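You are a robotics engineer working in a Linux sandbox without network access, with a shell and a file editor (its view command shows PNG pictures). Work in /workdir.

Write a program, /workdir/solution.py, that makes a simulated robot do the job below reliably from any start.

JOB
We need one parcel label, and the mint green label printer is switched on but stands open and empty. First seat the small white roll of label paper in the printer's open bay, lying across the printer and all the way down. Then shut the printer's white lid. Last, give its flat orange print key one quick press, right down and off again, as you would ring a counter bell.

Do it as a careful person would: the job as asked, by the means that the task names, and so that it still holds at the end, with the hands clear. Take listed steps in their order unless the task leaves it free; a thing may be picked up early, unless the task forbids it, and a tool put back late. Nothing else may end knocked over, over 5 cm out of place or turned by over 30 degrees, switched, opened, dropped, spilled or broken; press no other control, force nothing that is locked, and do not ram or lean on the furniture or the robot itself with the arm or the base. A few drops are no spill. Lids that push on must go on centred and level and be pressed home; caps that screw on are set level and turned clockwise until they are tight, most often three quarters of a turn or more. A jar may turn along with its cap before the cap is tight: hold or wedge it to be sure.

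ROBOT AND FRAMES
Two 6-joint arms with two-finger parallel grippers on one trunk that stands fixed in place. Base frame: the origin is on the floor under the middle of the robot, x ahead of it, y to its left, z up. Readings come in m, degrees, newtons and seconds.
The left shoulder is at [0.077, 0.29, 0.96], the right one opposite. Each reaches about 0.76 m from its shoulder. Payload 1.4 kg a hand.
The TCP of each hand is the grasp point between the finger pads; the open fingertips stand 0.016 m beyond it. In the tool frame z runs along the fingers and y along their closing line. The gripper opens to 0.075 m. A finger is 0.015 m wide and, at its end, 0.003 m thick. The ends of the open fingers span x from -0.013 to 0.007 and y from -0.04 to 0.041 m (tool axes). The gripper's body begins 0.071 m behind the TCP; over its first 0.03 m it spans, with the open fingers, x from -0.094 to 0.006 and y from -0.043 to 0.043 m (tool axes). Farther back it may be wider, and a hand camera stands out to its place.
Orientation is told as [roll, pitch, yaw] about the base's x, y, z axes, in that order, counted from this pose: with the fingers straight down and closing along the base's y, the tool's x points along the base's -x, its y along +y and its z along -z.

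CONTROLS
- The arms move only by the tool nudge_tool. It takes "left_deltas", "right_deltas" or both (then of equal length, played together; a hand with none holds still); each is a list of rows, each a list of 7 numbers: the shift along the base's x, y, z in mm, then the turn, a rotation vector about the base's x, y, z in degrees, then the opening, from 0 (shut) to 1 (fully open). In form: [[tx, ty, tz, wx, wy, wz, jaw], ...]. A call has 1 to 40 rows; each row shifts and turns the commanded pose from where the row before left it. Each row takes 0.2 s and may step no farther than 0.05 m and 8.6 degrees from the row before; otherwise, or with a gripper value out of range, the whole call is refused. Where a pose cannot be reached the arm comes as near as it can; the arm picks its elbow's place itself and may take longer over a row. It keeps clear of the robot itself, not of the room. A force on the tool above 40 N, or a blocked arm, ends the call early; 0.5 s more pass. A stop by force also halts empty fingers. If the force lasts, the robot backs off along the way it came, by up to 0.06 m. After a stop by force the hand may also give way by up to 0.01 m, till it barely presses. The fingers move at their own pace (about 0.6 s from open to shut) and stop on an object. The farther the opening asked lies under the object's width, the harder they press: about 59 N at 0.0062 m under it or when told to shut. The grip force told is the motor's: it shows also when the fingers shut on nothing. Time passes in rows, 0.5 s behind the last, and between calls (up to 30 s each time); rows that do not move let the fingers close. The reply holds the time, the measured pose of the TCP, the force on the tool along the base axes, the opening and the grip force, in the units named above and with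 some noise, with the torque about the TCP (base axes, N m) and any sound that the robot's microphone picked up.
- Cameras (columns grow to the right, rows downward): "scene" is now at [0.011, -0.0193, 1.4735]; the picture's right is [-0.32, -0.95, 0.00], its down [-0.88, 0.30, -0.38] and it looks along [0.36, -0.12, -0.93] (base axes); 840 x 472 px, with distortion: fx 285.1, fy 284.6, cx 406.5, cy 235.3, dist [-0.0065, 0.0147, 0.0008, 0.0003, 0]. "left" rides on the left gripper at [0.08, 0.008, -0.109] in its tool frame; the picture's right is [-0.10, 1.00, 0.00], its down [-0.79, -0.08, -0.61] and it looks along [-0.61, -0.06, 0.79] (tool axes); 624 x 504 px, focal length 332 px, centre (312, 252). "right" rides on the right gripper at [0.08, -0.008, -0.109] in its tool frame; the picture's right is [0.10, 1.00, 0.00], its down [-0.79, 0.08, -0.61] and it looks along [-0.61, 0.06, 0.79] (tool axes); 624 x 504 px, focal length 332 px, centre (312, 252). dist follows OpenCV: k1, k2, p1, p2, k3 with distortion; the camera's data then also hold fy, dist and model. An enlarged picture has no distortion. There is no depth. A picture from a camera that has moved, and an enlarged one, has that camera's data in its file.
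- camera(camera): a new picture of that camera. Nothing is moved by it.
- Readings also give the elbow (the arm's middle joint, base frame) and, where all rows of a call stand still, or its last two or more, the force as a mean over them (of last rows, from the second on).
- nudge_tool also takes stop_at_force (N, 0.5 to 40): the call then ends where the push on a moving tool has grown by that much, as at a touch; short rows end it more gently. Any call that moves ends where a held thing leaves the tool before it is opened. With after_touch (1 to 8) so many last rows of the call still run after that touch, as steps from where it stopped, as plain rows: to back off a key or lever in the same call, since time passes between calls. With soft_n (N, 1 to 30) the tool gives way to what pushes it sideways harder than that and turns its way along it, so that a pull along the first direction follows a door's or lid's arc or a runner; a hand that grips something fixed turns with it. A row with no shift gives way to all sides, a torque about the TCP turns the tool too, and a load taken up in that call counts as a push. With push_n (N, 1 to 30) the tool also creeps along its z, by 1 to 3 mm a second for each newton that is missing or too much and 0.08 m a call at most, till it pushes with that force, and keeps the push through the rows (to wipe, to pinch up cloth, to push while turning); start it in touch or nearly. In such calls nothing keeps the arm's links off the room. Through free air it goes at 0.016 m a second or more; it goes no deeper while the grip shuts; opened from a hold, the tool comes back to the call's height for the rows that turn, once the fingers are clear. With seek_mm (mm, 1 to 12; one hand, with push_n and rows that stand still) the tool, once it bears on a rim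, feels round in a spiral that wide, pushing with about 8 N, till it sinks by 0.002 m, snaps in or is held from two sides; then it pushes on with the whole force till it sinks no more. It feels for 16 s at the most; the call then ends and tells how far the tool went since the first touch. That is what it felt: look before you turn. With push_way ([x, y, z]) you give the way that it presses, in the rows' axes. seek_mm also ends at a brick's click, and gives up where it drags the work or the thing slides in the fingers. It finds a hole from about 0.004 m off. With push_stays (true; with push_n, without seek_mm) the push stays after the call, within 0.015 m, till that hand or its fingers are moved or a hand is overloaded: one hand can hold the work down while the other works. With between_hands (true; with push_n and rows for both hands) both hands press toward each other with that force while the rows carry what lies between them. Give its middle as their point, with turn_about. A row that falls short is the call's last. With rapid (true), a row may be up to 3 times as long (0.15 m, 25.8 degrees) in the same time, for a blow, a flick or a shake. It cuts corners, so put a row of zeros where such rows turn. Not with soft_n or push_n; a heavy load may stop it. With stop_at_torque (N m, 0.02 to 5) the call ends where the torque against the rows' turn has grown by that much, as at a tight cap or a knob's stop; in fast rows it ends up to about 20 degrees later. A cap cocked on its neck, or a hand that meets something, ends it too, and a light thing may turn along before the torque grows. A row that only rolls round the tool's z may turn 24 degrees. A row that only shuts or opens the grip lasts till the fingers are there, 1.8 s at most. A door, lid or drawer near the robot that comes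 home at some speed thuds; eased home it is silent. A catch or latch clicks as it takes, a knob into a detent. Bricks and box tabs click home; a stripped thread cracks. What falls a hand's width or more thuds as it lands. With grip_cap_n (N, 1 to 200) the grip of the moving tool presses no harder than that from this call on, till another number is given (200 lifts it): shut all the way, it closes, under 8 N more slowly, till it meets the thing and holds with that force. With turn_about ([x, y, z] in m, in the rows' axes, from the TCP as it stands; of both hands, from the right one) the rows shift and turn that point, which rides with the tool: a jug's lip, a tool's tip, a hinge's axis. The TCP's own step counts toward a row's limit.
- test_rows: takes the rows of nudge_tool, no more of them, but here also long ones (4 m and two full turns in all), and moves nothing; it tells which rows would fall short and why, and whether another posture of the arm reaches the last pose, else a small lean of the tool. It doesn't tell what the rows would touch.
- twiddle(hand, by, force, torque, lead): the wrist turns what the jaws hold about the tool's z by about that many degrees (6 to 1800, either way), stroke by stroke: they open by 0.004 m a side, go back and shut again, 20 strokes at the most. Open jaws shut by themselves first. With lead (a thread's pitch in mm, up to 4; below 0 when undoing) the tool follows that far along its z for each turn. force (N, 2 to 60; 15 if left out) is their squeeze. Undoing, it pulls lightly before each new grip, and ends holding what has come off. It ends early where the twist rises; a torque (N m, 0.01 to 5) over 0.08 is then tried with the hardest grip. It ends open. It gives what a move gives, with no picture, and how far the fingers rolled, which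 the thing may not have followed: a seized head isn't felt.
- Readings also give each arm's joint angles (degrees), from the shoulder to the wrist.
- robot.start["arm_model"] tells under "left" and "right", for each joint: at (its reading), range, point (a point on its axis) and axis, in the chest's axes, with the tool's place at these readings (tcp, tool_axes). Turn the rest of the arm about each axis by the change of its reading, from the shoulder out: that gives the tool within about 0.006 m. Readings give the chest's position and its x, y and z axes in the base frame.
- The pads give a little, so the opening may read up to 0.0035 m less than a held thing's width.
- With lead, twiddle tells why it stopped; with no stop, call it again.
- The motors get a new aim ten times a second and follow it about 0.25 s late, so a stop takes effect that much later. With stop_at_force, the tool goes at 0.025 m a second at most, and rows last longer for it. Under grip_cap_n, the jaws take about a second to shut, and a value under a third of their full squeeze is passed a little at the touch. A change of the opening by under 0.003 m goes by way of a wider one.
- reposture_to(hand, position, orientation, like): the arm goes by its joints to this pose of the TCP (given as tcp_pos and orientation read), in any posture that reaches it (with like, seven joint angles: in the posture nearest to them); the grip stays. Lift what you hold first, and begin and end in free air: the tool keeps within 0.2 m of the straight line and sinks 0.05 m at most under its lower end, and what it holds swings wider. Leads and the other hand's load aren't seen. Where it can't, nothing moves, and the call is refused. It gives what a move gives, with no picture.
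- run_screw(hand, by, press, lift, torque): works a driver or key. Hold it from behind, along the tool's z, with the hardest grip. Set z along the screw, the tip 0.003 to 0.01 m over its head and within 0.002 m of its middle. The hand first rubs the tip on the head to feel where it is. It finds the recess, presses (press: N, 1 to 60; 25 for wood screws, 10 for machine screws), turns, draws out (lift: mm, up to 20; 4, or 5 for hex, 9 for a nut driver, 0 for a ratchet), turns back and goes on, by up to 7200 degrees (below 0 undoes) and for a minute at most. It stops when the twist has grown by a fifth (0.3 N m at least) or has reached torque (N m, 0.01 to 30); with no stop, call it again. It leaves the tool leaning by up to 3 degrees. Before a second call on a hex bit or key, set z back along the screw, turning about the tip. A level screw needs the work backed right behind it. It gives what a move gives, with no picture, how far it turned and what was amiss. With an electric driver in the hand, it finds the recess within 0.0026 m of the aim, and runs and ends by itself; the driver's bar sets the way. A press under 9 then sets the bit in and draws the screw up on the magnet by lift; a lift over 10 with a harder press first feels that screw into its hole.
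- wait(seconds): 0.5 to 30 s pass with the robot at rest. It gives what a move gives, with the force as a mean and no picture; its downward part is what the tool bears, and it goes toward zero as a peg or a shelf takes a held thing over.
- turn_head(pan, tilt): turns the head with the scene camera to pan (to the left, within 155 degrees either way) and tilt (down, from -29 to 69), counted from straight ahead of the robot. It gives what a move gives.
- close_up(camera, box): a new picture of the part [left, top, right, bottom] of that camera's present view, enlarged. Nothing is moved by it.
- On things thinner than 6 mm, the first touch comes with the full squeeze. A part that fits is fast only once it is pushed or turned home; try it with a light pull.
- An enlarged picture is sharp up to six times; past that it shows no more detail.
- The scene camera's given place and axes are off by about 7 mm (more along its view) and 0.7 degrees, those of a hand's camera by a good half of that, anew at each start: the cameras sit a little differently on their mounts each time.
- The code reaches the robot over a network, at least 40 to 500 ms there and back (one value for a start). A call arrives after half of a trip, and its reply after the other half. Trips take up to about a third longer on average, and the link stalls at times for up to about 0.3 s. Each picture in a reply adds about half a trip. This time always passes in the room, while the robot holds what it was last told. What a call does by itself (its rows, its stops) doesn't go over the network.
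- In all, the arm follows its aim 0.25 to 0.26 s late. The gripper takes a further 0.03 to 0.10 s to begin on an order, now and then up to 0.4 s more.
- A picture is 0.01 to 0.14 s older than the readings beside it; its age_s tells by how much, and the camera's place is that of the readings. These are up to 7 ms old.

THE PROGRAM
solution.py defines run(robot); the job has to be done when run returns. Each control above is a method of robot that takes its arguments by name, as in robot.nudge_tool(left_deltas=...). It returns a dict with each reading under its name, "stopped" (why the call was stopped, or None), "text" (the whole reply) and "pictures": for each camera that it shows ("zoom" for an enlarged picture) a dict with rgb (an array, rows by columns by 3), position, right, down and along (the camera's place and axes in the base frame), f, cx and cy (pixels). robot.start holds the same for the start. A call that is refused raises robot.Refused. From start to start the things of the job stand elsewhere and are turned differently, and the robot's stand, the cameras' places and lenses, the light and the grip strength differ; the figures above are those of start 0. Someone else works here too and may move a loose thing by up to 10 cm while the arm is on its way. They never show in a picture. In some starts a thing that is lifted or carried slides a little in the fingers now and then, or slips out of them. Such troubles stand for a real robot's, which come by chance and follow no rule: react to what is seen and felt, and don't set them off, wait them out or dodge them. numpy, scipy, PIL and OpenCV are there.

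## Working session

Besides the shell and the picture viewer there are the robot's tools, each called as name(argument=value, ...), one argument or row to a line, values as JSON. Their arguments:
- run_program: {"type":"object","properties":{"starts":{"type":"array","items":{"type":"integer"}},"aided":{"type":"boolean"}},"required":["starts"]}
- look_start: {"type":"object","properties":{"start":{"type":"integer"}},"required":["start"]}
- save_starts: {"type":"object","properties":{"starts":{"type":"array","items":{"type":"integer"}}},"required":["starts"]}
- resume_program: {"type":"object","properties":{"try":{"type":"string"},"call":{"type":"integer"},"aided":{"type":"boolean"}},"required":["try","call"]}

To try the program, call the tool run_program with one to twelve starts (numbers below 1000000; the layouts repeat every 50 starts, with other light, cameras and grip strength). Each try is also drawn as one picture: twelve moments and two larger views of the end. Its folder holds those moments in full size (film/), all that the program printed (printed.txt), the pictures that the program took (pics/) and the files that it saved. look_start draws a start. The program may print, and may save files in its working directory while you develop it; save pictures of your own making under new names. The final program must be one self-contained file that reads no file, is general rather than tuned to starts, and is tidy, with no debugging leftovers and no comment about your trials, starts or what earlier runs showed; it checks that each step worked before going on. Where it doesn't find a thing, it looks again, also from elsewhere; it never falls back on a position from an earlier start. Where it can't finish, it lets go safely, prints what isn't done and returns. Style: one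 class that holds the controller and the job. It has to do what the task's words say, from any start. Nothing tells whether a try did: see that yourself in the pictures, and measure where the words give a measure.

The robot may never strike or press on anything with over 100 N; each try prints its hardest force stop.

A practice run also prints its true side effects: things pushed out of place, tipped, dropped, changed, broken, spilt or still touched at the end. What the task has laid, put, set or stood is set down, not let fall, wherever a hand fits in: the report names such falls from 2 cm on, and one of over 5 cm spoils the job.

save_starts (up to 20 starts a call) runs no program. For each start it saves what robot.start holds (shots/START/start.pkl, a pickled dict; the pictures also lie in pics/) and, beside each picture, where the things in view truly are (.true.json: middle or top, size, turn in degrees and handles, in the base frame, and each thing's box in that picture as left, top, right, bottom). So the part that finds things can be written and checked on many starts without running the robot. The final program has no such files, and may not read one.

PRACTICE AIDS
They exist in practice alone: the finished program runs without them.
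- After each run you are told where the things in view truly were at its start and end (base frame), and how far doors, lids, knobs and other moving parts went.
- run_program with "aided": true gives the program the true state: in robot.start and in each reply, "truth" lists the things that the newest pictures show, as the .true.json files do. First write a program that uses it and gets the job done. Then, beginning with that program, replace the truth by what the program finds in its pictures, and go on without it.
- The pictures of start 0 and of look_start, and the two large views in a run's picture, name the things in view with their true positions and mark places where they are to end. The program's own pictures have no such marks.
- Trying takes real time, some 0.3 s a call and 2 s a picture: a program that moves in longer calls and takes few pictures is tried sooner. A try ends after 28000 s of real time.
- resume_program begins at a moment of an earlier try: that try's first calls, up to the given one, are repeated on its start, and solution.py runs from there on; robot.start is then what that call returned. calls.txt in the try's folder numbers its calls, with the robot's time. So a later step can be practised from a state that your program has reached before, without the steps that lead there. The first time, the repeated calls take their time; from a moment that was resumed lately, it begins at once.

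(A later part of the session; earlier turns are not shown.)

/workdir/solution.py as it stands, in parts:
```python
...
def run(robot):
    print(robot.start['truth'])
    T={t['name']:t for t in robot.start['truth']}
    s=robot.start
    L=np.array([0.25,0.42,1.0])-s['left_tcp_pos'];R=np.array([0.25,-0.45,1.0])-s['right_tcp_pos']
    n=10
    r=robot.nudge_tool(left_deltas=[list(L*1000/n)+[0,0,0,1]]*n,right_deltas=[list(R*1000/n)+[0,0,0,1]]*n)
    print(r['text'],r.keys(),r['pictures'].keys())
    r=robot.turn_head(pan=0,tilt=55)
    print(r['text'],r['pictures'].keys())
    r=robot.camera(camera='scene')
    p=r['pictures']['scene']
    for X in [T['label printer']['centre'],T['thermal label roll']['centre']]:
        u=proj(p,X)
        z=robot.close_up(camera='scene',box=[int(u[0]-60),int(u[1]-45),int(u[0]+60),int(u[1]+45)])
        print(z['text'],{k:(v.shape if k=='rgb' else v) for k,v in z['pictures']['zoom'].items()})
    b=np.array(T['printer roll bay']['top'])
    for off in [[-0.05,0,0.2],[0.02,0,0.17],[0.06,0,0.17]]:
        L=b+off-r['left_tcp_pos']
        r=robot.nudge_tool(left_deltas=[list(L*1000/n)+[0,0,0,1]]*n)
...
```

run_program(
  starts=[5],
  aided=true,
)

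```text
start 5: the program crashed; ended at 6 s after 5 calls; force stops 0; side effects: none; picture: runs/004_start5/film.png
truly, at the start (base frame, m): thermal label roll middle [0.548, -0.271, 0.766], turned 86.0 degrees; printer roll bay top [0.615, -0.003, 0.762], turned 6.0 degrees; printer roll lid middle [0.61, 0.049, 0.846], turned to 105.0 degrees (shut 0.0, open 105.0); print key middle [0.65, -0.077, 0.813], slid to -0.0 (shut 0.0, open 0.002); printer power switch middle [0.609, -0.066, 0.813], slid to 0.012 (shut 0.0, open 0.012); label printer middle [0.621, -0.061, 0.779], turned 6.0 degrees
truly, at the end (base frame, m): thermal label roll middle [0.548, -0.271, 0.766], turned 86.0 degrees; printer roll bay top [0.615, -0.003, 0.762], turned 6.0 degrees; printer roll lid middle [0.61, 0.049, 0.846], turned to 105.0 degrees (shut 0.0, open 105.0); print key middle [0.65, -0.077, 0.813], slid to -0.0 (shut 0.0, open 0.002)
truly, parts that move: printer roll lid turns from 0 (shut) to 105 (open) degrees: 105 at the start, 105 to 105 on the way, 105 at the end; print key slides from 0 (shut) to 2 (open) mm: -0 at the start, -0 to -0 on the way, -0 at the end; printer power switch slides from 0 (shut) to 12 (open) mm: 12 at the start, 12 to 12 on the way, 12 at the end
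bow: [0.0831, -0.3167, 1.2224]
left joints allow a turn about the tool's z of: [90.0, -160.0]
right joints allow a turn about the tool's z of: [160.0, -80.0]
chest position: [-0.0, 0.0001, 0.9601]
chest axes: [[1.0, 0.0, 0.0], [0.0, 1.0, 0.0], [0.0, 0.0, 1.0]]
head pan, tilt: [-27.1, 50.6] dict_keys(['stopped', 'text', 'time_s', 'left_tcp_pos', 'left_orientation', 'left_ft_force', 'left_torque', 'left_opening', 'left_finger_force', 'left_joint angles', 'left_elbow', 'right_tcp_pos', 'right_orientation', 'right_ft_force', 'right_torque', 'right_opening', 'right_finger_force', 'right_joint angles', 'right_elbow', "left joints allow a turn about the tool's z of", "right joints allow a turn about the tool's z of", 'chest position', 'chest axes', 'head pan, tilt', 'truth', 'pictures']) dict_keys([])
time_s: 4.3
left_tcp_pos: [0.2477, 0.4219, 0.9997]
left_orientation: [0.9, -0.4, -0.1]
left_ft_force: [-2.0, -1.6, -1.3]
left_torque: [0.08, -0.01, 0.05]
left_opening: 0.075
left_finger_force: 0.0
left_joint angles: [-27.4, -2.8, 0.0, 102.8, 79.3, 90.6, -27.4]
left_elbow: [0.066, 0.3033, 1.2227]
right_tcp_pos: [0.2489, -0.4509, 0.9973]
right_orientation: [-0.2, 0.8, 0.0]
right_ft_force: [1.0, -0.3, -2.1]
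right_torque: [-0.03, -0.02, 0.02]
right_opening: 0.0751
right_finger_force: 0.1
right_joint angles: [-32.6, 1.7, 0.0, 99.2, 79.7, 90.6, -32.6]
right_elbow: [0.0831, -0.3167, 1.2224]
chest position: [-0.0, 0.0001, 0.9601]
chest axes: [[1.0, 0.0, 0.0], [0.0, 1.0, 0.0], [0.0, 0.0, 1.0]]
head pan, tilt: [0.0, 54.9] dict_keys([])
5.26 times; it has an f, cx and cy of its own {'position': array([0.0308, 0.    , 1.4891]), 'right': array([ 0., -1.,  0.]), 'down': array([-0.8185,  0.    , -0.5745]), 'along': array([ 0.5745,  0.    , -0.8185]), 'f': 1984.9, 'cx': 291.2, 'cy': 402.0, 'age_s': 0.094, 'rgb': (475, 840, 3)}
5.26 times; it has an f, cx and cy of its own {'position': array([0.0308, 0.    , 1.4891]), 'right': array([ 0., -1.,  0.]), 'down': array([-0.8185,  0.    , -0.5745]), 'along': array([ 0.5745,  0.    , -0.8185]), 'f': 1984.9, 'cx': -182.3, 'cy': 260.0, 'age_s': 0.089, 'rgb': (475, 840, 3)}
Traceback (most recent call last):
  File "solution.py", line 23, in run
    L=b+off-r['left_tcp_pos']
            ~^^^^^^^^^^^^^^^^
KeyError: 'left_tcp_pos'
```

```bash
cd /workdir; sed -i "s/    r=robot.camera(camera='scene')\n    p=r\['pictures'\]\['scene'\]//" solution.py; python3 - <<'E'
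s=open('solution.py').read()
s=s.replace("""    r=robot.camera(camera='scene')
    p=r['pictures']['scene']""","""    q=robot.camera(camera='scene');print(q.keys(),q['text'])
    p=q['pictures']['scene']""").replace("    print(robot.start['truth'])\n","")
open('solution.py','w').write(s)
E
ls runs/004_start5 runs/004_start5/*; cat runs/004_start5/calls.txt | cut -c1-200
```

```text
runs/004_start5/calls.txt
runs/004_start5/film.png
runs/004_start5/printed.txt
runs/004_start5/solution.py

runs/004_start5:
calls.txt
film
film.png
pics
printed.txt
solution.py

runs/004_start5/film:
00_0s.png
01_0s.png
02_0s.png
03_5s.png
04_5s.png
05_5s.png
06_5s.png
07_5s.png
08_5s.png
09_6s.png
10_6s.png
11_6s.png

runs/004_start5/pics:
000_left.json
000_left.png
000_right.json
000_right.png
000_scene.json
000_scene.png
003_scene.json
003_scene.png
004_zoom.json
004_zoom.png
005_zoom.json
005_zoom.png
1 2.7 s nudge_tool
2 4.3 s turn_head
3 4.6 s camera
4 5.0 s close_up
5 5.5 s close_up
```

run_program(
  starts=[5],
  aided=true,
)

```text
start 5: the program crashed; ended at 6 s after 6 calls; force stops 0; side effects: none; picture: runs/005_start5/film.png
truly, at the start (base frame, m): thermal label roll middle [0.548, -0.271, 0.766], turned 86.0 degrees; printer roll bay top [0.615, -0.003, 0.762], turned 6.0 degrees; printer roll lid middle [0.61, 0.049, 0.846], turned to 105.0 degrees (shut 0.0, open 105.0); print key middle [0.65, -0.077, 0.813], slid to -0.0 (shut 0.0, open 0.002); printer power switch middle [0.609, -0.066, 0.813], slid to 0.012 (shut 0.0, open 0.012); label printer middle [0.621, -0.061, 0.779], turned 6.0 degrees
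truly, at the end (base frame, m): thermal label roll middle [0.548, -0.271, 0.766], turned 86.0 degrees; printer roll bay top [0.615, -0.003, 0.762], turned 6.0 degrees; printer roll lid middle [0.61, 0.049, 0.846], turned to 105.0 degrees (shut 0.0, open 105.0); print key middle [0.65, -0.077, 0.813], slid to -0.0 (shut 0.0, open 0.002)
truly, parts that move: printer roll lid turns from 0 (shut) to 105 (open) degrees: 105 at the start, 105 to 105 on the way, 105 at the end; print key slides from 0 (shut) to 2 (open) mm: -0 at the start, -0 to -0 on the way, -0 at the end; printer power switch slides from 0 (shut) to 12 (open) mm: 12 at the start, 12 to 12 on the way, 12 at the end
_torque', 'left_opening', 'left_finger_force', 'left_joint angles', 'left_elbow', 'right_tcp_pos', 'right_orientation', 'right_ft_force', 'right_torque', 'right_opening', 'right_finger_force', 'right_joint angles', 'right_elbow', "left joints allow a turn about the tool's z of", "right joints allow a turn about the tool's z of", 'chest position', 'chest axes', 'head pan, tilt', 'truth', 'pictures']) dict_keys([])
time_s: 4.3
left_tcp_pos: [0.2477, 0.4219, 0.9997]
left_orientation: [0.9, -0.4, -0.1]
left_ft_force: [-2.0, -1.6, -1.3]
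left_torque: [0.08, -0.01, 0.05]
left_opening: 0.075
left_finger_force: 0.0
left_joint angles: [-27.4, -2.8, 0.0, 102.8, 79.3, 90.6, -27.4]
left_elbow: [0.066, 0.3033, 1.2227]
right_tcp_pos: [0.2489, -0.4509, 0.9973]
right_orientation: [-0.2, 0.8, 0.0]
right_ft_force: [1.0, -0.3, -2.1]
right_torque: [-0.03, -0.02, 0.02]
right_opening: 0.0751
right_finger_force: 0.1
right_joint angles: [-32.6, 1.7, 0.0, 99.2, 79.7, 90.6, -32.6]
right_elbow: [0.0831, -0.3167, 1.2224]
chest position: [-0.0, 0.0001, 0.9601]
chest axes: [[1.0, 0.0, 0.0], [0.0, 1.0, 0.0], [0.0, 0.0, 1.0]]
head pan, tilt: [0.0, 55.0] dict_keys([])
dict_keys(['stopped', 'text', 'taken', 'truth', 'pictures']) taken
5.26 times; it has an f, cx and cy of its own {'position': array([ 3.0700e-02, -1.0000e-04,  1.4889e+00]), 'right': array([-7.e-04, -1.e+00,  0.e+00]), 'down': array([-8.195e-01,  6.000e-04, -5.731e-01]), 'along': array([ 5.731e-01, -4.000e-04, -8.195e-01]), 'f': 1984.9, 'cx': 291.2, 'cy': 407.6, 'age_s': 0.104, 'rgb': (475, 840, 3)}
5.26 times; it has an f, cx and cy of its own {'position': array([ 3.0700e-02, -1.0000e-04,  1.4889e+00]), 'right': array([-7.e-04, -1.e+00,  0.e+00]), 'down': array([-8.195e-01,  6.000e-04, -5.731e-01]), 'along': array([ 5.731e-01, -4.000e-04, -8.195e-01]), 'f': 1984.9, 'cx': -182.3, 'cy': 260.0, 'age_s': 0.099, 'rgb': (475, 840, 3)}
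Traceback (most recent call last):
  File "solution.py", line 23, in run
    r=robot.nudge_tool(left_deltas=[list(L*1000/n)+[0,0,0,1]]*n)
Refused: row 1 steps farther than a row can; nothing moved
```

```bash
cd /workdir; sed -i "s/n=10/n=16/" solution.py
```

```text
(no output)
```

run_program(
  starts=[5],
  aided=true,
)

```text
start 5: the program ran to its end; ended at 18 s after 18 calls; force stops 0; side effects: none; picture: runs/006_start5/film.png
truly, at the start (base frame, m): thermal label roll middle [0.548, -0.271, 0.766], turned 86.0 degrees; printer roll bay top [0.615, -0.003, 0.762], turned 6.0 degrees; printer roll lid middle [0.61, 0.049, 0.846], turned to 105.0 degrees (shut 0.0, open 105.0); print key middle [0.65, -0.077, 0.813], slid to -0.0 (shut 0.0, open 0.002); printer power switch middle [0.609, -0.066, 0.813], slid to 0.012 (shut 0.0, open 0.012); label printer middle [0.621, -0.061, 0.779], turned 6.0 degrees
truly, at the end (base frame, m): thermal label roll middle [0.548, -0.271, 0.766], turned 86.0 degrees; printer roll bay top [0.615, -0.003, 0.762], turned 6.0 degrees; printer roll lid middle [0.61, 0.049, 0.846], turned to 105.0 degrees (shut 0.0, open 105.0); print key middle [0.65, -0.077, 0.813], slid to -0.0 (shut 0.0, open 0.002); printer power switch middle [0.609, -0.066, 0.813], slid to 0.012 (shut 0.0, open 0.012); label printer middle [0.621, -0.061, 0.779], turned 6.0 degrees; index card middle [0.74, 0.29, 0.751], turned -87.0 degrees
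truly, parts that move: printer roll lid turns from 0 (shut) to 105 (open) degrees: 105 at the start, 105 to 105 on the way, 105 at the end; print key slides from 0 (shut) to 2 (open) mm: -0 at the start, -0 to -0 on the way, -0 at the end; printer power switch slides from 0 (shut) to 12 (open) mm: 12 at the start, 12 to 12 on the way, 12 at the end
9601]
chest axes: [[1.0, 0.0, 0.0], [0.0, 1.0, 0.0], [0.0, 0.0, 1.0]]
head pan, tilt: [-0.1, 54.9]
1.94 times; it has an f, cx and cy of its own {'position': array([0.3519, 0.1826, 1.087 ]), 'right': array([1.064e-01, 9.944e-01, 1.000e-04]), 'down': array([ 0.7758, -0.0831,  0.6255]), 'along': array([ 0.6219, -0.0665, -0.7803]), 'f': 644.2, 'cx': 306.2, 'cy': 294.6, 'age_s': 0.091, 'rgb': (504, 624, 3)}
time_s: 13.4
left_tcp_pos: [0.438, 0.1704, 0.9758]
left_orientation: [-0.2, -1.0, -0.6]
left_ft_force: [-5.7, 2.9, -3.3]
left_torque: [0.0, 0.0, -0.04]
left_opening: 0.075
left_finger_force: 0.0
left_joint angles: [17.2, 40.5, 0.0, 50.4, 88.1, 90.1, 16.6]
left_elbow: [0.244, 0.2425, 1.1595]
left hand out of reach, approached as far as the arm can: row 1 (row 1: joint 4 at its end (1 is at the shoulder); short by 0.015 m and 0.0 degrees)
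right_tcp_pos: [0.2493, -0.4513, 0.9973]
right_orientation: [-0.3, 0.7, 0.0]
right_ft_force: [0.4, -1.1, -1.2]
right_torque: [-0.02, 0.0, 0.02]
right_opening: 0.0751
right_finger_force: 0.1
right_joint angles: [-32.7, 1.7, 0.0, 99.1, 79.6, 90.6, -32.6]
right_elbow: [0.0805, -0.3124, 1.2248]
left joints allow a turn about the tool's z of: [140.0, -100.0]
chest position: [-0.0, 0.0001, 0.9601]
chest axes: [[1.0, 0.0, 0.0], [0.0, 1.0, 0.0], [0.0, 0.0, 1.0]]
head pan, tilt: [-0.1, 54.9]
1.94 times; it has an f, cx and cy of its own {'position': array([0.3558, 0.1796, 1.0841]), 'right': array([ 1.067e-01,  9.943e-01, -5.000e-04]), 'down': array([ 0.7751, -0.0829,  0.6264]), 'along': array([ 0.6228, -0.0672, -0.7795]), 'f': 644.2, 'cx': 306.2, 'cy': 294.6, 'age_s': 0.085, 'rgb': (504, 624, 3)}
time_s: 17.2
left_tcp_pos: [0.4385, 0.17, 0.9758]
left_orientation: [-0.2, -1.2, -0.4]
left_ft_force: [2.2, 0.2, 2.6]
left_mean force: [1.9, -0.42, 1.09]
left_torque: [0.02, 0.04, -0.04]
left_opening: 0.0
left_finger_force: 37.1
left_joint angles: [17.2, 40.4, 0.0, 50.5, 87.9, 90.1, 16.8]
left_elbow: [0.244, 0.2425, 1.1595]
right_tcp_pos: [0.2494, -0.4513, 0.9974]
right_orientation: [-0.3, 0.6, 0.0]
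right_ft_force: [0.6, -1.2, -2.2]
right_mean force: [0.11, -0.82, -1.09]
right_torque: [0.0, -0.04, 0.02]
right_opening: 0.0751
right_finger_force: 0.2
right_joint angles: [-32.6, 1.7, 0.0, 99.1, 79.6, 90.6, -32.6]
right_elbow: [0.0805, -0.3124, 1.2248]
left joints allow a turn about the tool's z of: [140.0, -100.0]
chest position: [-0.0, 0.0001, 0.9601]
chest axes: [[1.0, 0.0, 0.0], [0.0, 1.0, 0.0], [0.0, 0.0, 1.0]]
head pan, tilt: [-0.1, 54.9]
```

View /workdir/runs/006_start5/pics/004_zoom.png

```text
The path /workdir/runs/006_start5/pics/004_zoom.png does not exist. Please provide a valid path.
```

View /workdir/runs/006_start5/film.png

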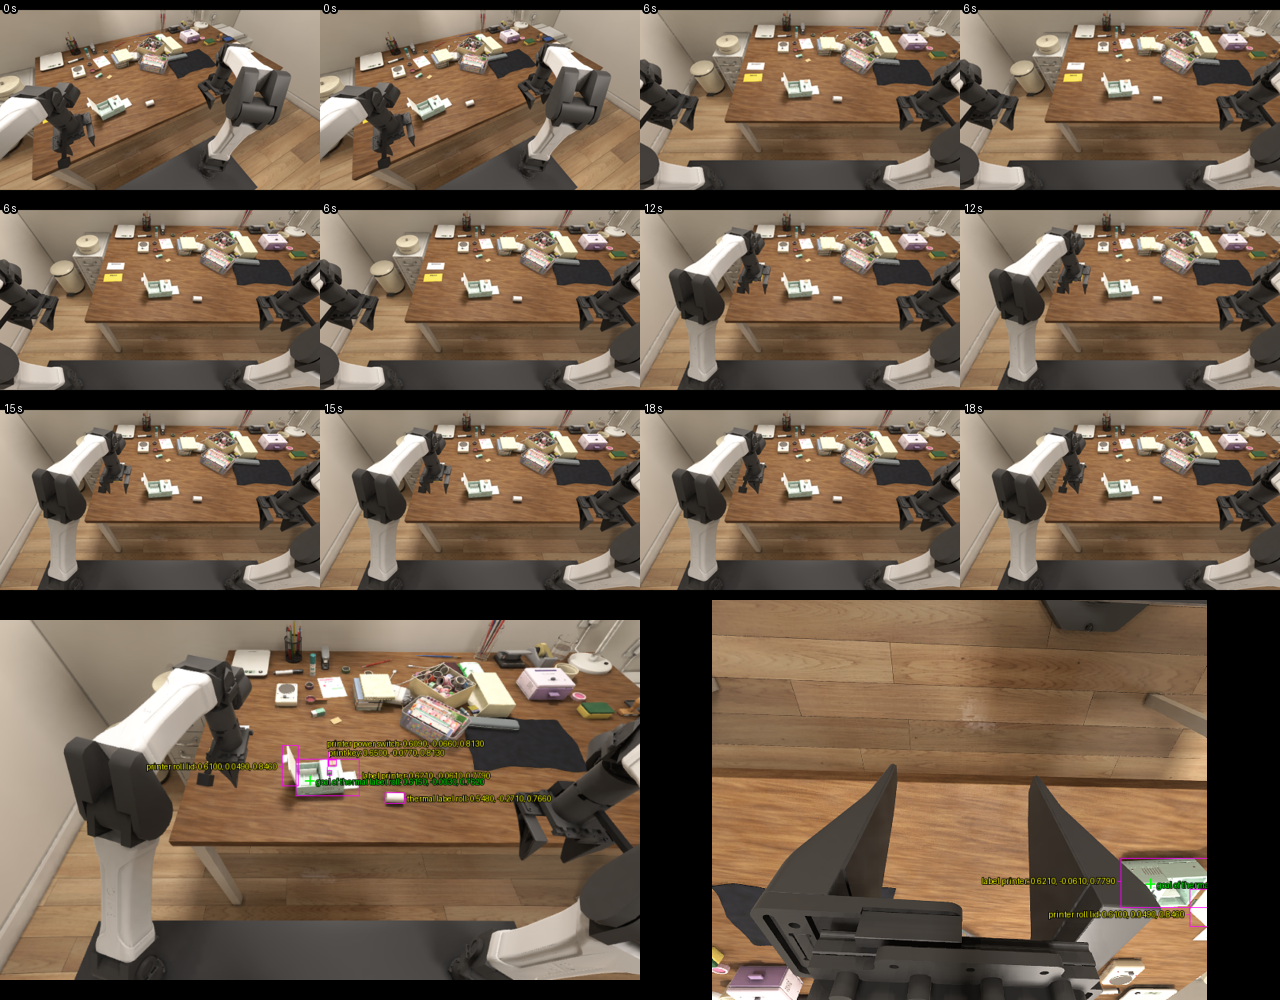

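View /workdir/runs/006_start5/pics/005_zoom.png

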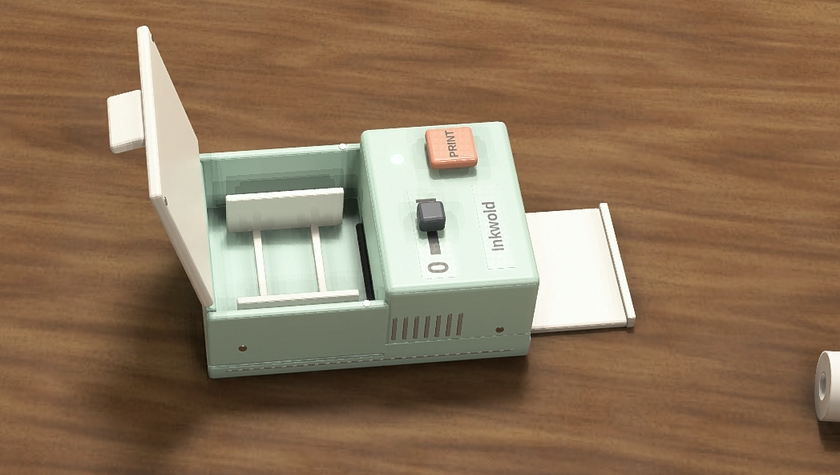

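View /workdir/runs/006_start5/pics/018_zoom.png

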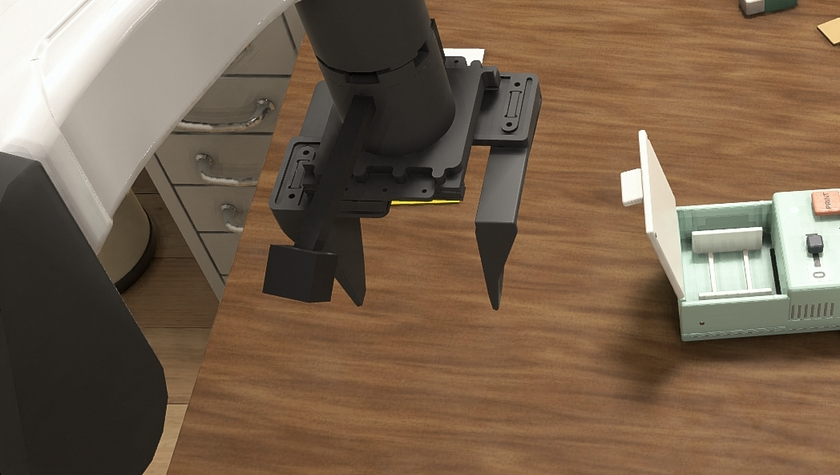

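View /workdir/runs/006_start5/pics/020_left.png

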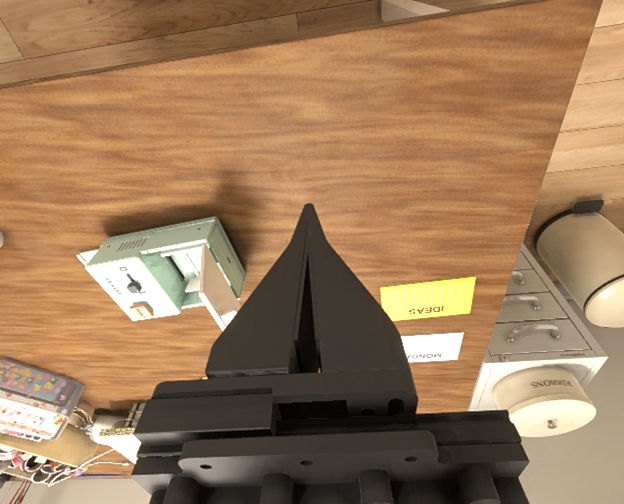

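```bash
cd /workdir; cat > k0.py <<'E'
import pickle,numpy as np
from scipy.spatial.transform import Rotation as Ro
np.set_printoptions(precision=4,suppress=True,linewidth=150)
def canon(m,q):
    P=np.array(m['point']);A=np.array(m['axis']);R=np.eye(3);t=np.zeros(3);o=[]
    for i in range(7):
        if i==2: continue
        o.append((R@P[i]+t,R@A[i]))
        r=Ro.from_rotvec(A[i]/np.linalg.norm(A[i])*np.radians(q[i]-m['at'][i])).as_matrix()
        t=R@(P[i]-r@P[i])+t;R=R@r
    return o,R@m['tcp']+t,R@np.array(m['tool_axes']).T
for s in [0,1,2]:
    st=pickle.load(open(f'shots/{s}/start.pkl','rb'))
    for h in ['left','right']:
        o,p,R=canon(st['arm_model'][h],[0,0,0,90,90,90,0])
        print(s,h,p,R.ravel())
        if s==0:
            for a in o: print('   ',a)
E
python3 k0.py
```

```text
0 left [0.281  0.3    0.0837] [-1.     -0.      0.0001  0.0001  1.     -0.0001 -0.0001 -0.0001 -1.    ]
    (array([ 0.06  ,  0.3   , -0.0409]), array([ 0.,  0., -1.]))
    (array([0.08, 0.3 , 0.  ]), array([-0.,  1.,  0.]))
    (array([0.08 , 0.3  , 0.264]), array([-0.,  1.,  0.]))
    (array([0.325, 0.3  , 0.324]), array([-0.,  1.,  0.]))
    (array([0.3645, 0.2999, 0.25  ]), array([1.    , 0.    , 0.0001]))
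    (array([0.325 , 0.3   , 0.2147]), array([-0.0001,  0.0001,  1.    ]))
0 right [ 0.281  -0.3     0.0837] [-1.      0.     -0.0001  0.      1.     -0.      0.0001 -0.     -1.    ]
    (array([ 0.06  , -0.3   , -0.0409]), array([0., 0., 1.]))
    (array([ 0.08, -0.3 , -0.  ]), array([-0.,  1.,  0.]))
    (array([ 0.08 , -0.3  ,  0.264]), array([-0.,  1.,  0.]))
    (array([ 0.3251, -0.3   ,  0.324 ]), array([-0.,  1.,  0.]))
    (array([ 0.3645, -0.3   ,  0.25  ]), array([-1., -0.,  0.]))
    (array([ 0.3251, -0.3   ,  0.2147]), array([-0.0001, -0.    , -1.    ]))
1 left [0.281  0.2999 0.0837] [-1. -0.  0. -0.  1. -0. -0. -0. -1.]
1 right [ 0.281  -0.3001  0.0836] [-1.      0.0001 -0.0001  0.0001  1.      0.      0.0001  0.     -1.    ]
2 left [0.281  0.3    0.0837] [-1.     -0.0001  0.0001 -0.0001  1.      0.     -0.0001  0.0001 -1.    ]
2 right [ 0.281  -0.3     0.0837] [-1.     -0.     -0.     -0.      1.      0.     -0.      0.0001 -1.    ]
```

```bash
cd /workdir; cat > lib.py <<'E'
import numpy as np, cv2, pickle, json
from scipy.spatial.transform import Rotation as Ro
np.set_printoptions(precision=4,suppress=True,linewidth=150)
DOWN=np.diag([-1.,1,-1])
def rot(v): return Ro.from_rotvec(v).as_matrix()
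def rz(d): return rot([0,0,np.radians(d)])
def ry(d): return rot([0,np.radians(d),0])
def rx(d): return rot([np.radians(d),0,0])
def from_rpy(o): return Ro.from_euler('xyz',o,degrees=True).as_matrix()@DOWN
def to_rpy(R): return Ro.from_matrix(R@DOWN).as_euler('xyz',degrees=True)
def proj(p,X):
    d=np.array(X)-p['position']
    return np.stack([p['cx']+p['f']*(d@p['right'])/(d@p['along']),p['cy']+p['f']*(d@p['down'])/(d@p['along'])],-1)
LO=np.array([-148,-88,2,-88,2,-118.]);HI=np.array([173,118,175,88,178,118.])
def ik(hand,p,R):
    side=1 if hand=='left' else -1
    x,z=R[...,0],R[...,2]
    W=p-0.1663*z-0.044*x-np.array([0.06,0.3*side,0.96])
    az=np.arctan2(W[...,1],W[...,0]);c,s=np.cos(az),np.sin(az)
    zr,zt=z[...,0]*c+z[...,1]*s,-z[...,0]*s+z[...,1]*c
    pitch=np.arctan2(zr,-z[...,2])
    u=np.hypot(W[...,0],W[...,1])-0.02-0.074*np.sin(pitch);w=W[...,2]+0.074*np.cos(pitch)
    a,b=0.264,np.hypot(0.245,0.06);d=np.hypot(u,w)
    bend=np.arccos(np.clip((d*d-a*a-b*b)/(2*a*b),-1,1))
    q2=np.arctan2(u,w)-np.arctan2(b*np.sin(bend),a+b*np.cos(bend))
    q4=bend+np.arctan2(0.06,0.245)
    q5=np.pi-pitch-q2-q4
    q6=np.arcsin(zt)
    back=-np.stack([np.cos(pitch)*c,np.cos(pitch)*s,np.sin(pitch)],-1)
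    q7=np.arctan2(np.sum(np.cross(back,x)*z,-1),np.sum(back*x,-1))
    return np.degrees(np.stack([-side*az,q2,q4,q5,np.pi/2+side*q6,-side*q7],-1)),a+b-d
E
cat > k1.py <<'E'
from lib import *
for s in range(4):
    st=pickle.load(open(f'shots/{s}/start.pkl','rb'))
    for h in ['left','right']:
        print(ik(h,np.array(st[h+'_tcp_pos']),from_rpy(st[h+'_orientation'])),st[h+'_joint angles'])
# min tilt
for s in range(40):
    T={}
    for c in ['left','right','scene']:
        for t in json.load(open(f'shots/{s}/pics/000_{c}.true.json'))['things']: T[t['name']]=t
    l=T['printer roll lid'];pc=np.array(T['label printer']['centre']);u=pc-l['pivot'];u[2]=0;u/=np.linalg.norm(u)
    bay=np.array(l['pivot'])+u*0.044;bay[2]=0.782;hd=np.degrees(np.arctan2(u[1],u[0]))
    r=T['thermal label roll']
    out=[]
    for P,yaw in [(np.array(r['centre']),r['yaw']),(bay,hd+90)]:
      for h in ['left','right']:
        best=None
        A,B,F=np.meshgrid(np.arange(-60,61,3),np.arange(-60,61,3),[0,180]);A,B,F=A.ravel(),B.ravel(),F.ravel()
        R=Ro.from_euler('ZXY',np.stack([F+yaw,A,B],-1),degrees=True).as_matrix()@DOWN
        q,m=ik(h,P,R);ok=(q>LO+3).all(-1)&(q<HI-3).all(-1)&(m>0.008)
        tl=np.degrees(np.arccos(-R[:,2,2]));tl[~ok]=99;i=tl.argmin()
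        out.append(f'{h[0]}:{tl[i]:3.0f}({A[i]:3d},{B[i]:3d})')
    print(s,'roll',*out[:2],'bay',*out[2:],round(hd))
E
python3 k1.py
```

```text
(array([30.0244, 13.4439, 88.2185, 78.0403, 90.2857, 29.824 ]), np.float64(0.10513497828711188)) [30.0, 13.5, 0.0, 88.2, 78.0, 90.2, 29.8]
(array([-33.7852,   5.041 ,  98.5941,  76.1431,  90.6934, -33.6878]), np.float64(0.1350383922095016)) [-33.8, 5.0, 0.0, 98.6, 76.1, 90.7, -33.7]
(array([44.0497, 16.6762, 84.0836, 78.9522, 90.2776, 43.949 ]), np.float64(0.09414248115389479)) [44.0, 16.7, 0.0, 84.0, 79.0, 90.3, 43.9]
(array([15.3059, 11.8688, 90.2754, 77.6538, 89.6406, 15.3062]), np.float64(0.11080342677490368)) [15.3, 11.9, 0.0, 90.2, 77.7, 89.6, 15.2]
(array([26.2442,  7.1398, 95.7815, 76.5842, 90.3541, 26.1432]), np.float64(0.1266136188948735)) [26.2, 7.1, 0.0, 95.8, 76.6, 90.4, 26.1]
(array([-31.1831,   5.2943,  98.383 ,  76.2883,  90.4459, -30.9839]), np.float64(0.13439804632620056)) [-31.2, 5.3, 0.0, 98.4, 76.3, 90.5, -31.0]
(array([29.6285, 12.7362, 89.2261, 77.9785, 89.6894, 29.2289]), np.float64(0.10789527641169128)) [29.6, 12.8, 0.0, 89.2, 78.0, 89.6, 29.3]
(array([-28.0402,   5.1294,  97.922 ,  76.5809,  90.4845, -27.7413]), np.float64(0.1330042338700883)) [-28.0, 5.1, 0.0, 97.9, 76.6, 90.5, -27.8]
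0 roll l: 33( 33,  0) r:  0(  0,  0) bay l: 18(  3,-18) r: 15(-15,  0) 39
1 roll l: 63(-33,-57) r:  8(  6, -6) bay l: 37( -9,-36) r:  7(  6, -3) 62
2 roll l: 43( -9,-42) r:  9(  9, -3) bay l: 11(  6, -9) r: 12( 12,  0) 17
3 roll l: 53(-18,-51) r: 17( 12,-12) bay l:  7( -3, -6) r: 31(  9,-30) -64
4 roll l:  7( -3, -6) r:  0(  0,  0) bay l:  0(  0,  0) r: 27(-12,-24) -17
5 roll l: 99(-60,-60) r:  0(  0,  0) bay l: 35(-18,-30) r: 35( 12,-33) -84
6 roll l: 19(  6,-18) r:  0(  0,  0) bay l:  3(  0, -3) r: 35( 18,-30) -79
7 roll l: 99(-60,-60) r:  0(  0,  0) bay l:  0(  0,  0) r: 15(  0,-15) -56
8 roll l:  0(  0,  0) r:  0(  0,  0) bay l:  0(  0,  0) r: 27(  3,-27) 129
9 roll l: 62(-18,-60) r:  0(  0,  0) bay l: 42(-33, 27) r: 39( 39,  0) -170
10 roll l: 18( 18,  0) r:  0(  0,  0) bay l:  0(  0,  0) r:  0(  0,  0) -25
11 roll l: 50(-48, 18) r:  0(  0,  0) bay l: 19(-12,-15) r: 38( 21,-33) -81
12 roll l: 99(-60,-60) r:  0(  0,  0) bay l:  8(  6,  6) r:  0(  0,  0) 113
13 roll l: 53( 39,-39) r:  9(  9,  0) bay l: 21( 15, 15) r: 42(  0,-42) 124
14 roll l: 99(-60,-60) r:  0(  0,  0) bay l:  0(  0,  0) r: 13(  6,-12) 105
15 roll l: 58(-12,-57) r:  0(  0,  0) bay l:  0(  0,  0) r: 24(-24,  0) 51
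16 roll l: 51(-39,-36) r:  9(  0, -9) bay l: 17(-12,-12) r:  7(  3, -6) 97
17 roll l:  9( -3,  9) r:  3(  0, -3) bay l:  0(  0,  0) r: 41( 21,-36) -71
18 roll l: 37( 27,-27) r:  0(  0,  0) bay l:  0(  0,  0) r:  9( -9,  0) -125
19 roll l: 31( 24,-21) r:  0(  0,  0) bay l:  0(  0,  0) r: 21(  0,-21) -39
20 roll l: 42(  0,-42) r:  0(  0,  0) bay l:  0(  0,  0) r: 21( 21,  0) -150
21 roll l: 15(-15,  0) r:  0(  0,  0) bay l:  0(  0,  0) r:  3(  0, -3) -17
22 roll l: 99(-60,-60) r:  0(  0,  0) bay l: 29( 12,-27) r:  7( -6,  3) 50
23 roll l: 27( 12,-24) r:  0(  0,  0) bay l:  3(  0, -3) r: 11(  9,  6) -157
24 roll l: 36( 33, 15) r:  3(  0, -3) bay l: 37( 27,-27) r: 18( 18,  0) -164
25 roll l: 39(-36, 15) r:  3(  3,  0) bay l:  0(  0,  0) r:  9(  9,  0) 31
26 roll l: 38( 36, 12) r:  6(  0, -6) bay l: 27(  0,-27) r: 36(-33, 15) -117
27 roll l: 12( 12,  0) r:  0(  0,  0) bay l:  0(  0,  0) r: 49( -9,-48) 150
28 roll l: 65( 39,-57) r:  0(  0,  0) bay l: 25(-18,-18) r: 31(  6,-30) -69
29 roll l: 62(-45,-48) r: 22(  6,-21) bay l:  0(  0,  0) r:  9(  0, -9) -31
30 roll l: 57( 57,  3) r: 12( -3,-12) bay l: 19(-12,-15) r: 51(  6,-51) 117
31 roll l: 23( 18, 15) r:  0(  0,  0) bay l: 12(-12,  0) r: 19(-12,-15) -22
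32 roll l: 11(  9,  6) r:  0(  0,  0) bay l:  0(  0,  0) r: 28( 15,-24) 99
33 roll l:  0(  0,  0) r:  0(  0,  0) bay l: 55( 42,-39) r: 45( 45,  0) -161
34 roll l: 29( 27, 12) r:  0(  0,  0) bay l:  0(  0,  0) r: 32(-18,-27) -13
35 roll l: 28( 15,-24) r:  0(  0,  0) bay l:  0(  0,  0) r: 21(  0,-21) -52
36 roll l:  0(  0,  0) r:  0(  0,  0) bay l:  0(  0,  0) r: 45(-42, 18) -95
37 roll l: 50( 30,-42) r:  0(  0,  0) bay l: 12( 12,  3) r: 49( -9,-48) 140
38 roll l:  3( -3,  0) r:  0(  0,  0) bay l:  0(  0,  0) r: 17(-12,-12) 2
39 roll l: 15( 12, -9) r:  0(  0,  0) bay l:  0(  0,  0) r: 45(  0,-45) -43/workdir/k1.py:21: RuntimeWarning: invalid value encountered in arccos
  tl=np.degrees(np.arccos(-R[:,2,2]));tl[~ok]=99;i=tl.argmin()
```

```bash
cd /workdir; cat > ex_common.py <<'E'
class X:
    def __init__(s,robot):
        s.r=robot;s.st=robot.start;s.T={t['name']:t for t in robot.start['truth']}
        s.cmd={h:s.pose(h) for h in('left','right')};s.jaw={'left':1,'right':1};s.log=[]
    def pose(s,h): return np.array(s.st[h+'_tcp_pos']),from_rpy(s.st[h+'_orientation'])
    def rows(s,h,p,R,step=0.04,turn=8):
        p0,R0=s.cmd[h];d=(np.array(p)-p0);w=Ro.from_matrix(R@R0.T).as_rotvec(degrees=True)
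        n=int(max(1,np.ceil(np.linalg.norm(d)/step),np.ceil(np.linalg.norm(w)/turn)))
        s.cmd[h]=(np.array(p,float),R)
        return [[*map(float,d*1000/n),*map(float,w/n),s.jaw[h]]]*n
    def go(s,h,p,R,step=0.04,hold=0,**k):
        rows=s.rows(h,p,R,step)+[[0]*6+[s.jaw[h]]]*hold
        s.st=s.r.nudge_tool(**{h+'_deltas':rows},**k);q,Q=s.pose(h)
        print(h,'t',s.st['time_s'],'err',(q-p)*1000,Ro.from_matrix(Q@R.T).as_rotvec(degrees=True),'F',s.st[h+'_ft_force'],'op',s.st[h+'_opening'],s.st['stopped'],[l for l in s.st['text'].split('\n') if not l.startswith(('left_','right_','chest','head','time','left joints','right joints'))])
    def shot(s,c,tag):
        r=s.r.camera(camera=c);p=r['pictures'][c];s.log.append(dict(tag=tag,cam=c,pic=p,truth=r.get('truth'),st={k:v for k,v in s.st.items() if k!='pictures'}));return p
    def zoom(s,c,p,X,half,tag):
        u=proj(p,X);w,h=half
        r=s.r.close_up(camera=c,box=[int(u[0]-w),int(u[1]-h),int(u[0]+w),int(u[1]+h)]);z=r['pictures']['zoom']
        s.log.append(dict(tag=tag,cam='zoom',pic=z,truth=r.get('truth'),st={k:v for k,v in s.st.items() if k!='pictures'}));return z
    def park(s):
        a=s.rows('left',[0.25,0.42,1.0],DOWN);b=s.rows('right',[0.25,-0.45,1.0],DOWN);n=max(len(a),len(b))
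        z=[[0]*6+[1]]
        s.st=s.r.nudge_tool(left_deltas=a+z*(n-len(a)),right_deltas=b+z*(n-len(b)))
    def save(s): pickle.dump(s.log,open('log.pkl','wb'))
E
cat > e1.py <<'E'
def run(robot):
    x=X(robot);T=x.T
    x.park();x.st=robot.turn_head(pan=0,tilt=55)
    p=x.shot('scene','s');x.zoom('scene',p,T['label printer']['centre'],(70,39),'pz');x.zoom('scene',p,T['thermal label roll']['centre'],(70,39),'rz')
    b=np.array(T['printer roll bay']['top'])
    for yaw,tilt,off in [(0,0,[0,0,0.14]),(0,-25,[0.05,0,0.16]),(65,0,[0,0,0.13]),(65,20,[0,0,0.13]),(120,0,[0,0,0.14]),(-40,0,[0,0,0.15])]:
        R=rz(yaw)@ry(tilt)@DOWN
        x.go('right',b+off,R,hold=1)
        x.shot('right',f'h{yaw}_{tilt}')
    # gripper views
    P=np.array([0.33,-0.12,1.03])
    for yaw,tilt,roll,jaw in [(0,-50,0,1),(0,-50,0,0),(0,-50,90,0),(0,-50,-90,0.4)]:
        R=ry(tilt)@rz(roll)@DOWN
        x.jaw['right']=jaw
        x.go('right',P+[0.17,0,0],R,hold=3)
        p=x.shot('scene','g');x.zoom('scene',p,x.pose('right')[0]-0.08*R[:,2],(140,79),f'gz{roll}_{jaw}')
        x.shot('right',f'f{jaw}')
    for i in range(6):
        p,R=x.cmd['right'];x.go('right',p+[0,0.002,0],R)
    for i in range(6):
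        p,R=x.cmd['right'];x.go('right',p+[0,0,-0.002],R)
    for i in range(6):
        p,R=x.cmd['right'];x.go('right',p+[0,0,0.002],R)
    x.save()
E
cat lib.py ex_common.py e1.py > solution.py
```

```text
(no output)
```

run_program(
  starts=[10],
  aided=true,
)

```text
start 10: the program ran to its end; ended at 51 s after 51 calls; force stops 0; side effects: none; picture: runs/007_start10/film.png
truly, at the start (base frame, m): thermal label roll middle [0.454, -0.162, 0.766], turned 30.0 degrees; printer roll bay top [0.397, -0.005, 0.762], turned 65.0 degrees; printer roll lid middle [0.349, 0.017, 0.846], turned to 105.0 degrees (shut 0.0, open 105.0); print key middle [0.479, -0.013, 0.813], slid to -0.0 (shut 0.0, open 0.002); printer power switch middle [0.448, -0.043, 0.813], slid to 0.012 (shut 0.0, open 0.012); label printer middle [0.45, -0.03, 0.779], turned 65.0 degrees
truly, at the end (base frame, m): thermal label roll middle [0.454, -0.162, 0.766], turned 30.0 degrees; printer roll bay top [0.397, -0.005, 0.762], turned 65.0 degrees; printer roll lid middle [0.349, 0.017, 0.846], turned to 105.0 degrees (shut 0.0, open 105.0); print key middle [0.479, -0.013, 0.813], slid to -0.0 (shut 0.0, open 0.002); printer power switch middle [0.448, -0.043, 0.813], slid to 0.012 (shut 0.0, open 0.012); label printer middle [0.45, -0.03, 0.779], turned 65.0 degrees
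truly, parts that move: printer roll lid turns from 0 (shut) to 105 (open) degrees: 105 at the start, 105 to 105 on the way, 105 at the end; print key slides from 0 (shut) to 2 (open) mm: -0 at the start, -0 to -0 on the way, -0 at the end; printer power switch slides from 0 (shut) to 12 (open) mm: 12 at the start, 12 to 12 on the way, 12 at the end
 1 (row 1: joint 4 at its end (1 is at the shoulder); short by 0.002 m and 4.0 degrees)']
right t 15.3 err [-2.2 -0.7 -5.7] [14.124   8.7421 -0.5089] F [3.3, 4.5, 0.7] op 0.075 None []
right t 20.5 err [-1.2 -1.4  3.1] [-10.6464 -13.1283  -0.055 ] F [-2.2, -1.6, 0.2] op 0.075 None []
right t 23.4 err [-0.6  0.9 -2. ] [ -0.0672 -16.4999  -0.1846] F [2.2, 1.8, 0.3] op 0.075 None []
right t 25.8 err [-0.7  0.9 -2.1] [ -0.1058 -16.4     -0.1706] F [2.0, 1.9, 0.5] op 0.0 None []
right t 29.9 err [-1.  -1.2  1.5] [11.2673 -0.6071 12.9734] F [-2.4, -1.0, -0.9] op 0.0 None []
right t 36.3 err [-0.3 -3.3  1.6] [-11.1114  -0.1128 -13.124 ] F [-2.2, -3.2, -1.4] op 0.0298 None []
right t 37.5 err [-0.7 -4.5  1.4] [-11.1     -0.0135 -13.1337] F [-2.7, -3.4, -2.2] op 0.0298 None []
right t 38.4 err [-0.7 -3.1  1.4] [-11.0001  -0.0348 -13.0359] F [-5.2, -5.8, -3.5] op 0.0298 None []
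right t 39.2 err [-0.9 -4.2  1.5] [-10.8888   0.0434 -12.9476] F [-3.4, -3.6, -1.6] op 0.0298 None []
right t 40.0 err [-1.8 -3.1  0.8] [-10.7777   0.1217 -12.859 ] F [-4.4, -4.3, -2.2] op 0.0298 None []
right t 40.8 err [-1.8 -2.4  0.1] [-10.7664   0.2116 -12.7687] F [-2.9, -2.8, -1.8] op 0.0298 None []
right t 41.6 err [-1.7 -1.3  0.6] [-10.7662   0.2022 -12.669 ] F [-3.4, -3.6, -1.8] op 0.0298 None []
right t 42.4 err [-1.7 -1.3  2.6] [-10.7662   0.2022 -12.669 ] F [-2.3, -1.8, -1.8] op 0.0298 None []
right t 43.2 err [-1.6 -1.1  4.5] [-10.6666   0.191  -12.6706] F [-1.2, -0.9, 0.0] op 0.0298 None []
right t 44.0 err [-1.4 -0.9  5. ] [-10.5781   0.0805 -12.6629] F [0.7, -0.3, 3.7] op 0.0298 None []
right t 44.9 err [-1.9 -1.1  5.1] [-10.6777   0.0917 -12.6613] F [0.3, -0.7, 1.5] op 0.0298 None []
right t 45.7 err [-0.8 -0.7  5.5] [-10.5781   0.0805 -12.6629] F [0.0, 0.1, 1.9] op 0.0298 None []
right t 46.5 err [-1.1 -0.9  5.3] [-10.6777   0.0917 -12.6613] F [0.3, -0.7, 1.4] op 0.0298 None []
right t 47.3 err [-1.2 -0.9  3.3] [-10.6777   0.0917 -12.6613] F [0.3, 0.0, 1.4] op 0.0298 None []
right t 48.1 err [-0.9 -1.2  1.3] [-10.6668   0.2003 -12.7703] F [-5.6, -5.2, -3.1] op 0.0298 None []
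right t 49.0 err [-1.2 -1.2  0.3] [-10.6666   0.191  -12.6706] F [-1.6, -1.1, -0.4] op 0.0298 None []
right t 49.8 err [-1.2 -1.  -0.1] [-10.7662   0.2022 -12.669 ] F [-2.3, -3.7, -2.3] op 0.0298 None []
right t 50.6 err [-1.2 -1.  -0.5] [-10.7551   0.3015 -12.6784] F [-3.5, -2.4, -1.8] op 0.0298 None []
right t 51.4 err [-1.2 -1.2 -0.6] [-10.7551   0.3015 -12.6784] F [-2.3, -2.8, -2.2] op 0.0298 None []
```

```bash
cd /workdir; head -8 runs/007_start10/printed.txt; ls runs/007_start10; cat > mk.py <<'E'
import sys,pickle,numpy as np,cv2
def mont(ims,cols,out):
    h=max(i.shape[0] for i in ims);w=max(i.shape[1] for i in ims)
    ims=[cv2.copyMakeBorder(i,0,h-i.shape[0],0,w-i.shape[1],cv2.BORDER_CONSTANT) for i in ims]
    while len(ims)%cols: ims.append(ims[0]*0)
    cv2.imwrite(out,np.vstack([np.hstack(ims[i:i+cols]) for i in range(0,len(ims),cols)]))
E
python3 -c "
from mk import *
L=pickle.load(open('runs/007_start10/log.pkl','rb'))
mont([l['pic']['rgb'][:,:,::-1] for l in L if l['tag'][0]=='h'],3,'v/a.png')
mont([l['pic']['rgb'][:,:,::-1] for l in L if l['tag'][:2]=='gz'],2,'v/b.png')
"
```

```text
right t 7.2 err [-3.5  0.7  2.9] [ 0.7001 -0.0994  0.1006] F [-6.0, -5.3, -1.4] op 0.075 None []
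right t 9.0 err [-1.7 -0.9 -9. ] [-0.2712  1.0005 -0.3244] F [4.6, 3.9, 0.2] op 0.075 None []
right t 11.8 err [ 1.7 -1.4  3.5] [ 0.0103 -0.4471 -0.5007] F [-5.0, -4.9, -0.7] op 0.075 None []
right t 12.7 err [-0.4 -1.4  2.5] [16.0351 -7.4943 -0.0992] F [-5.5, -4.9, -2.3] op 0.075 None ['right hand out of reach, approached as far as the arm can: row 1 (row 1: joint 4 at its end (1 is at the shoulder); short by 0.002 m and 4.0 degrees)']
right t 15.3 err [-2.2 -0.7 -5.7] [14.124   8.7421 -0.5089] F [3.3, 4.5, 0.7] op 0.075 None []
right t 20.5 err [-1.2 -1.4  3.1] [-10.6464 -13.1283  -0.055 ] F [-2.2, -1.6, 0.2] op 0.075 None []
right t 23.4 err [-0.6  0.9 -2. ] [ -0.0672 -16.4999  -0.1846] F [2.2, 1.8, 0.3] op 0.075 None []
right t 25.8 err [-0.7  0.9 -2.1] [ -0.1058 -16.4     -0.1706] F [2.0, 1.9, 0.5] op 0.0 None []
calls.txt
film
film.png
log.pkl
pics
printed.txt
solution.py
```

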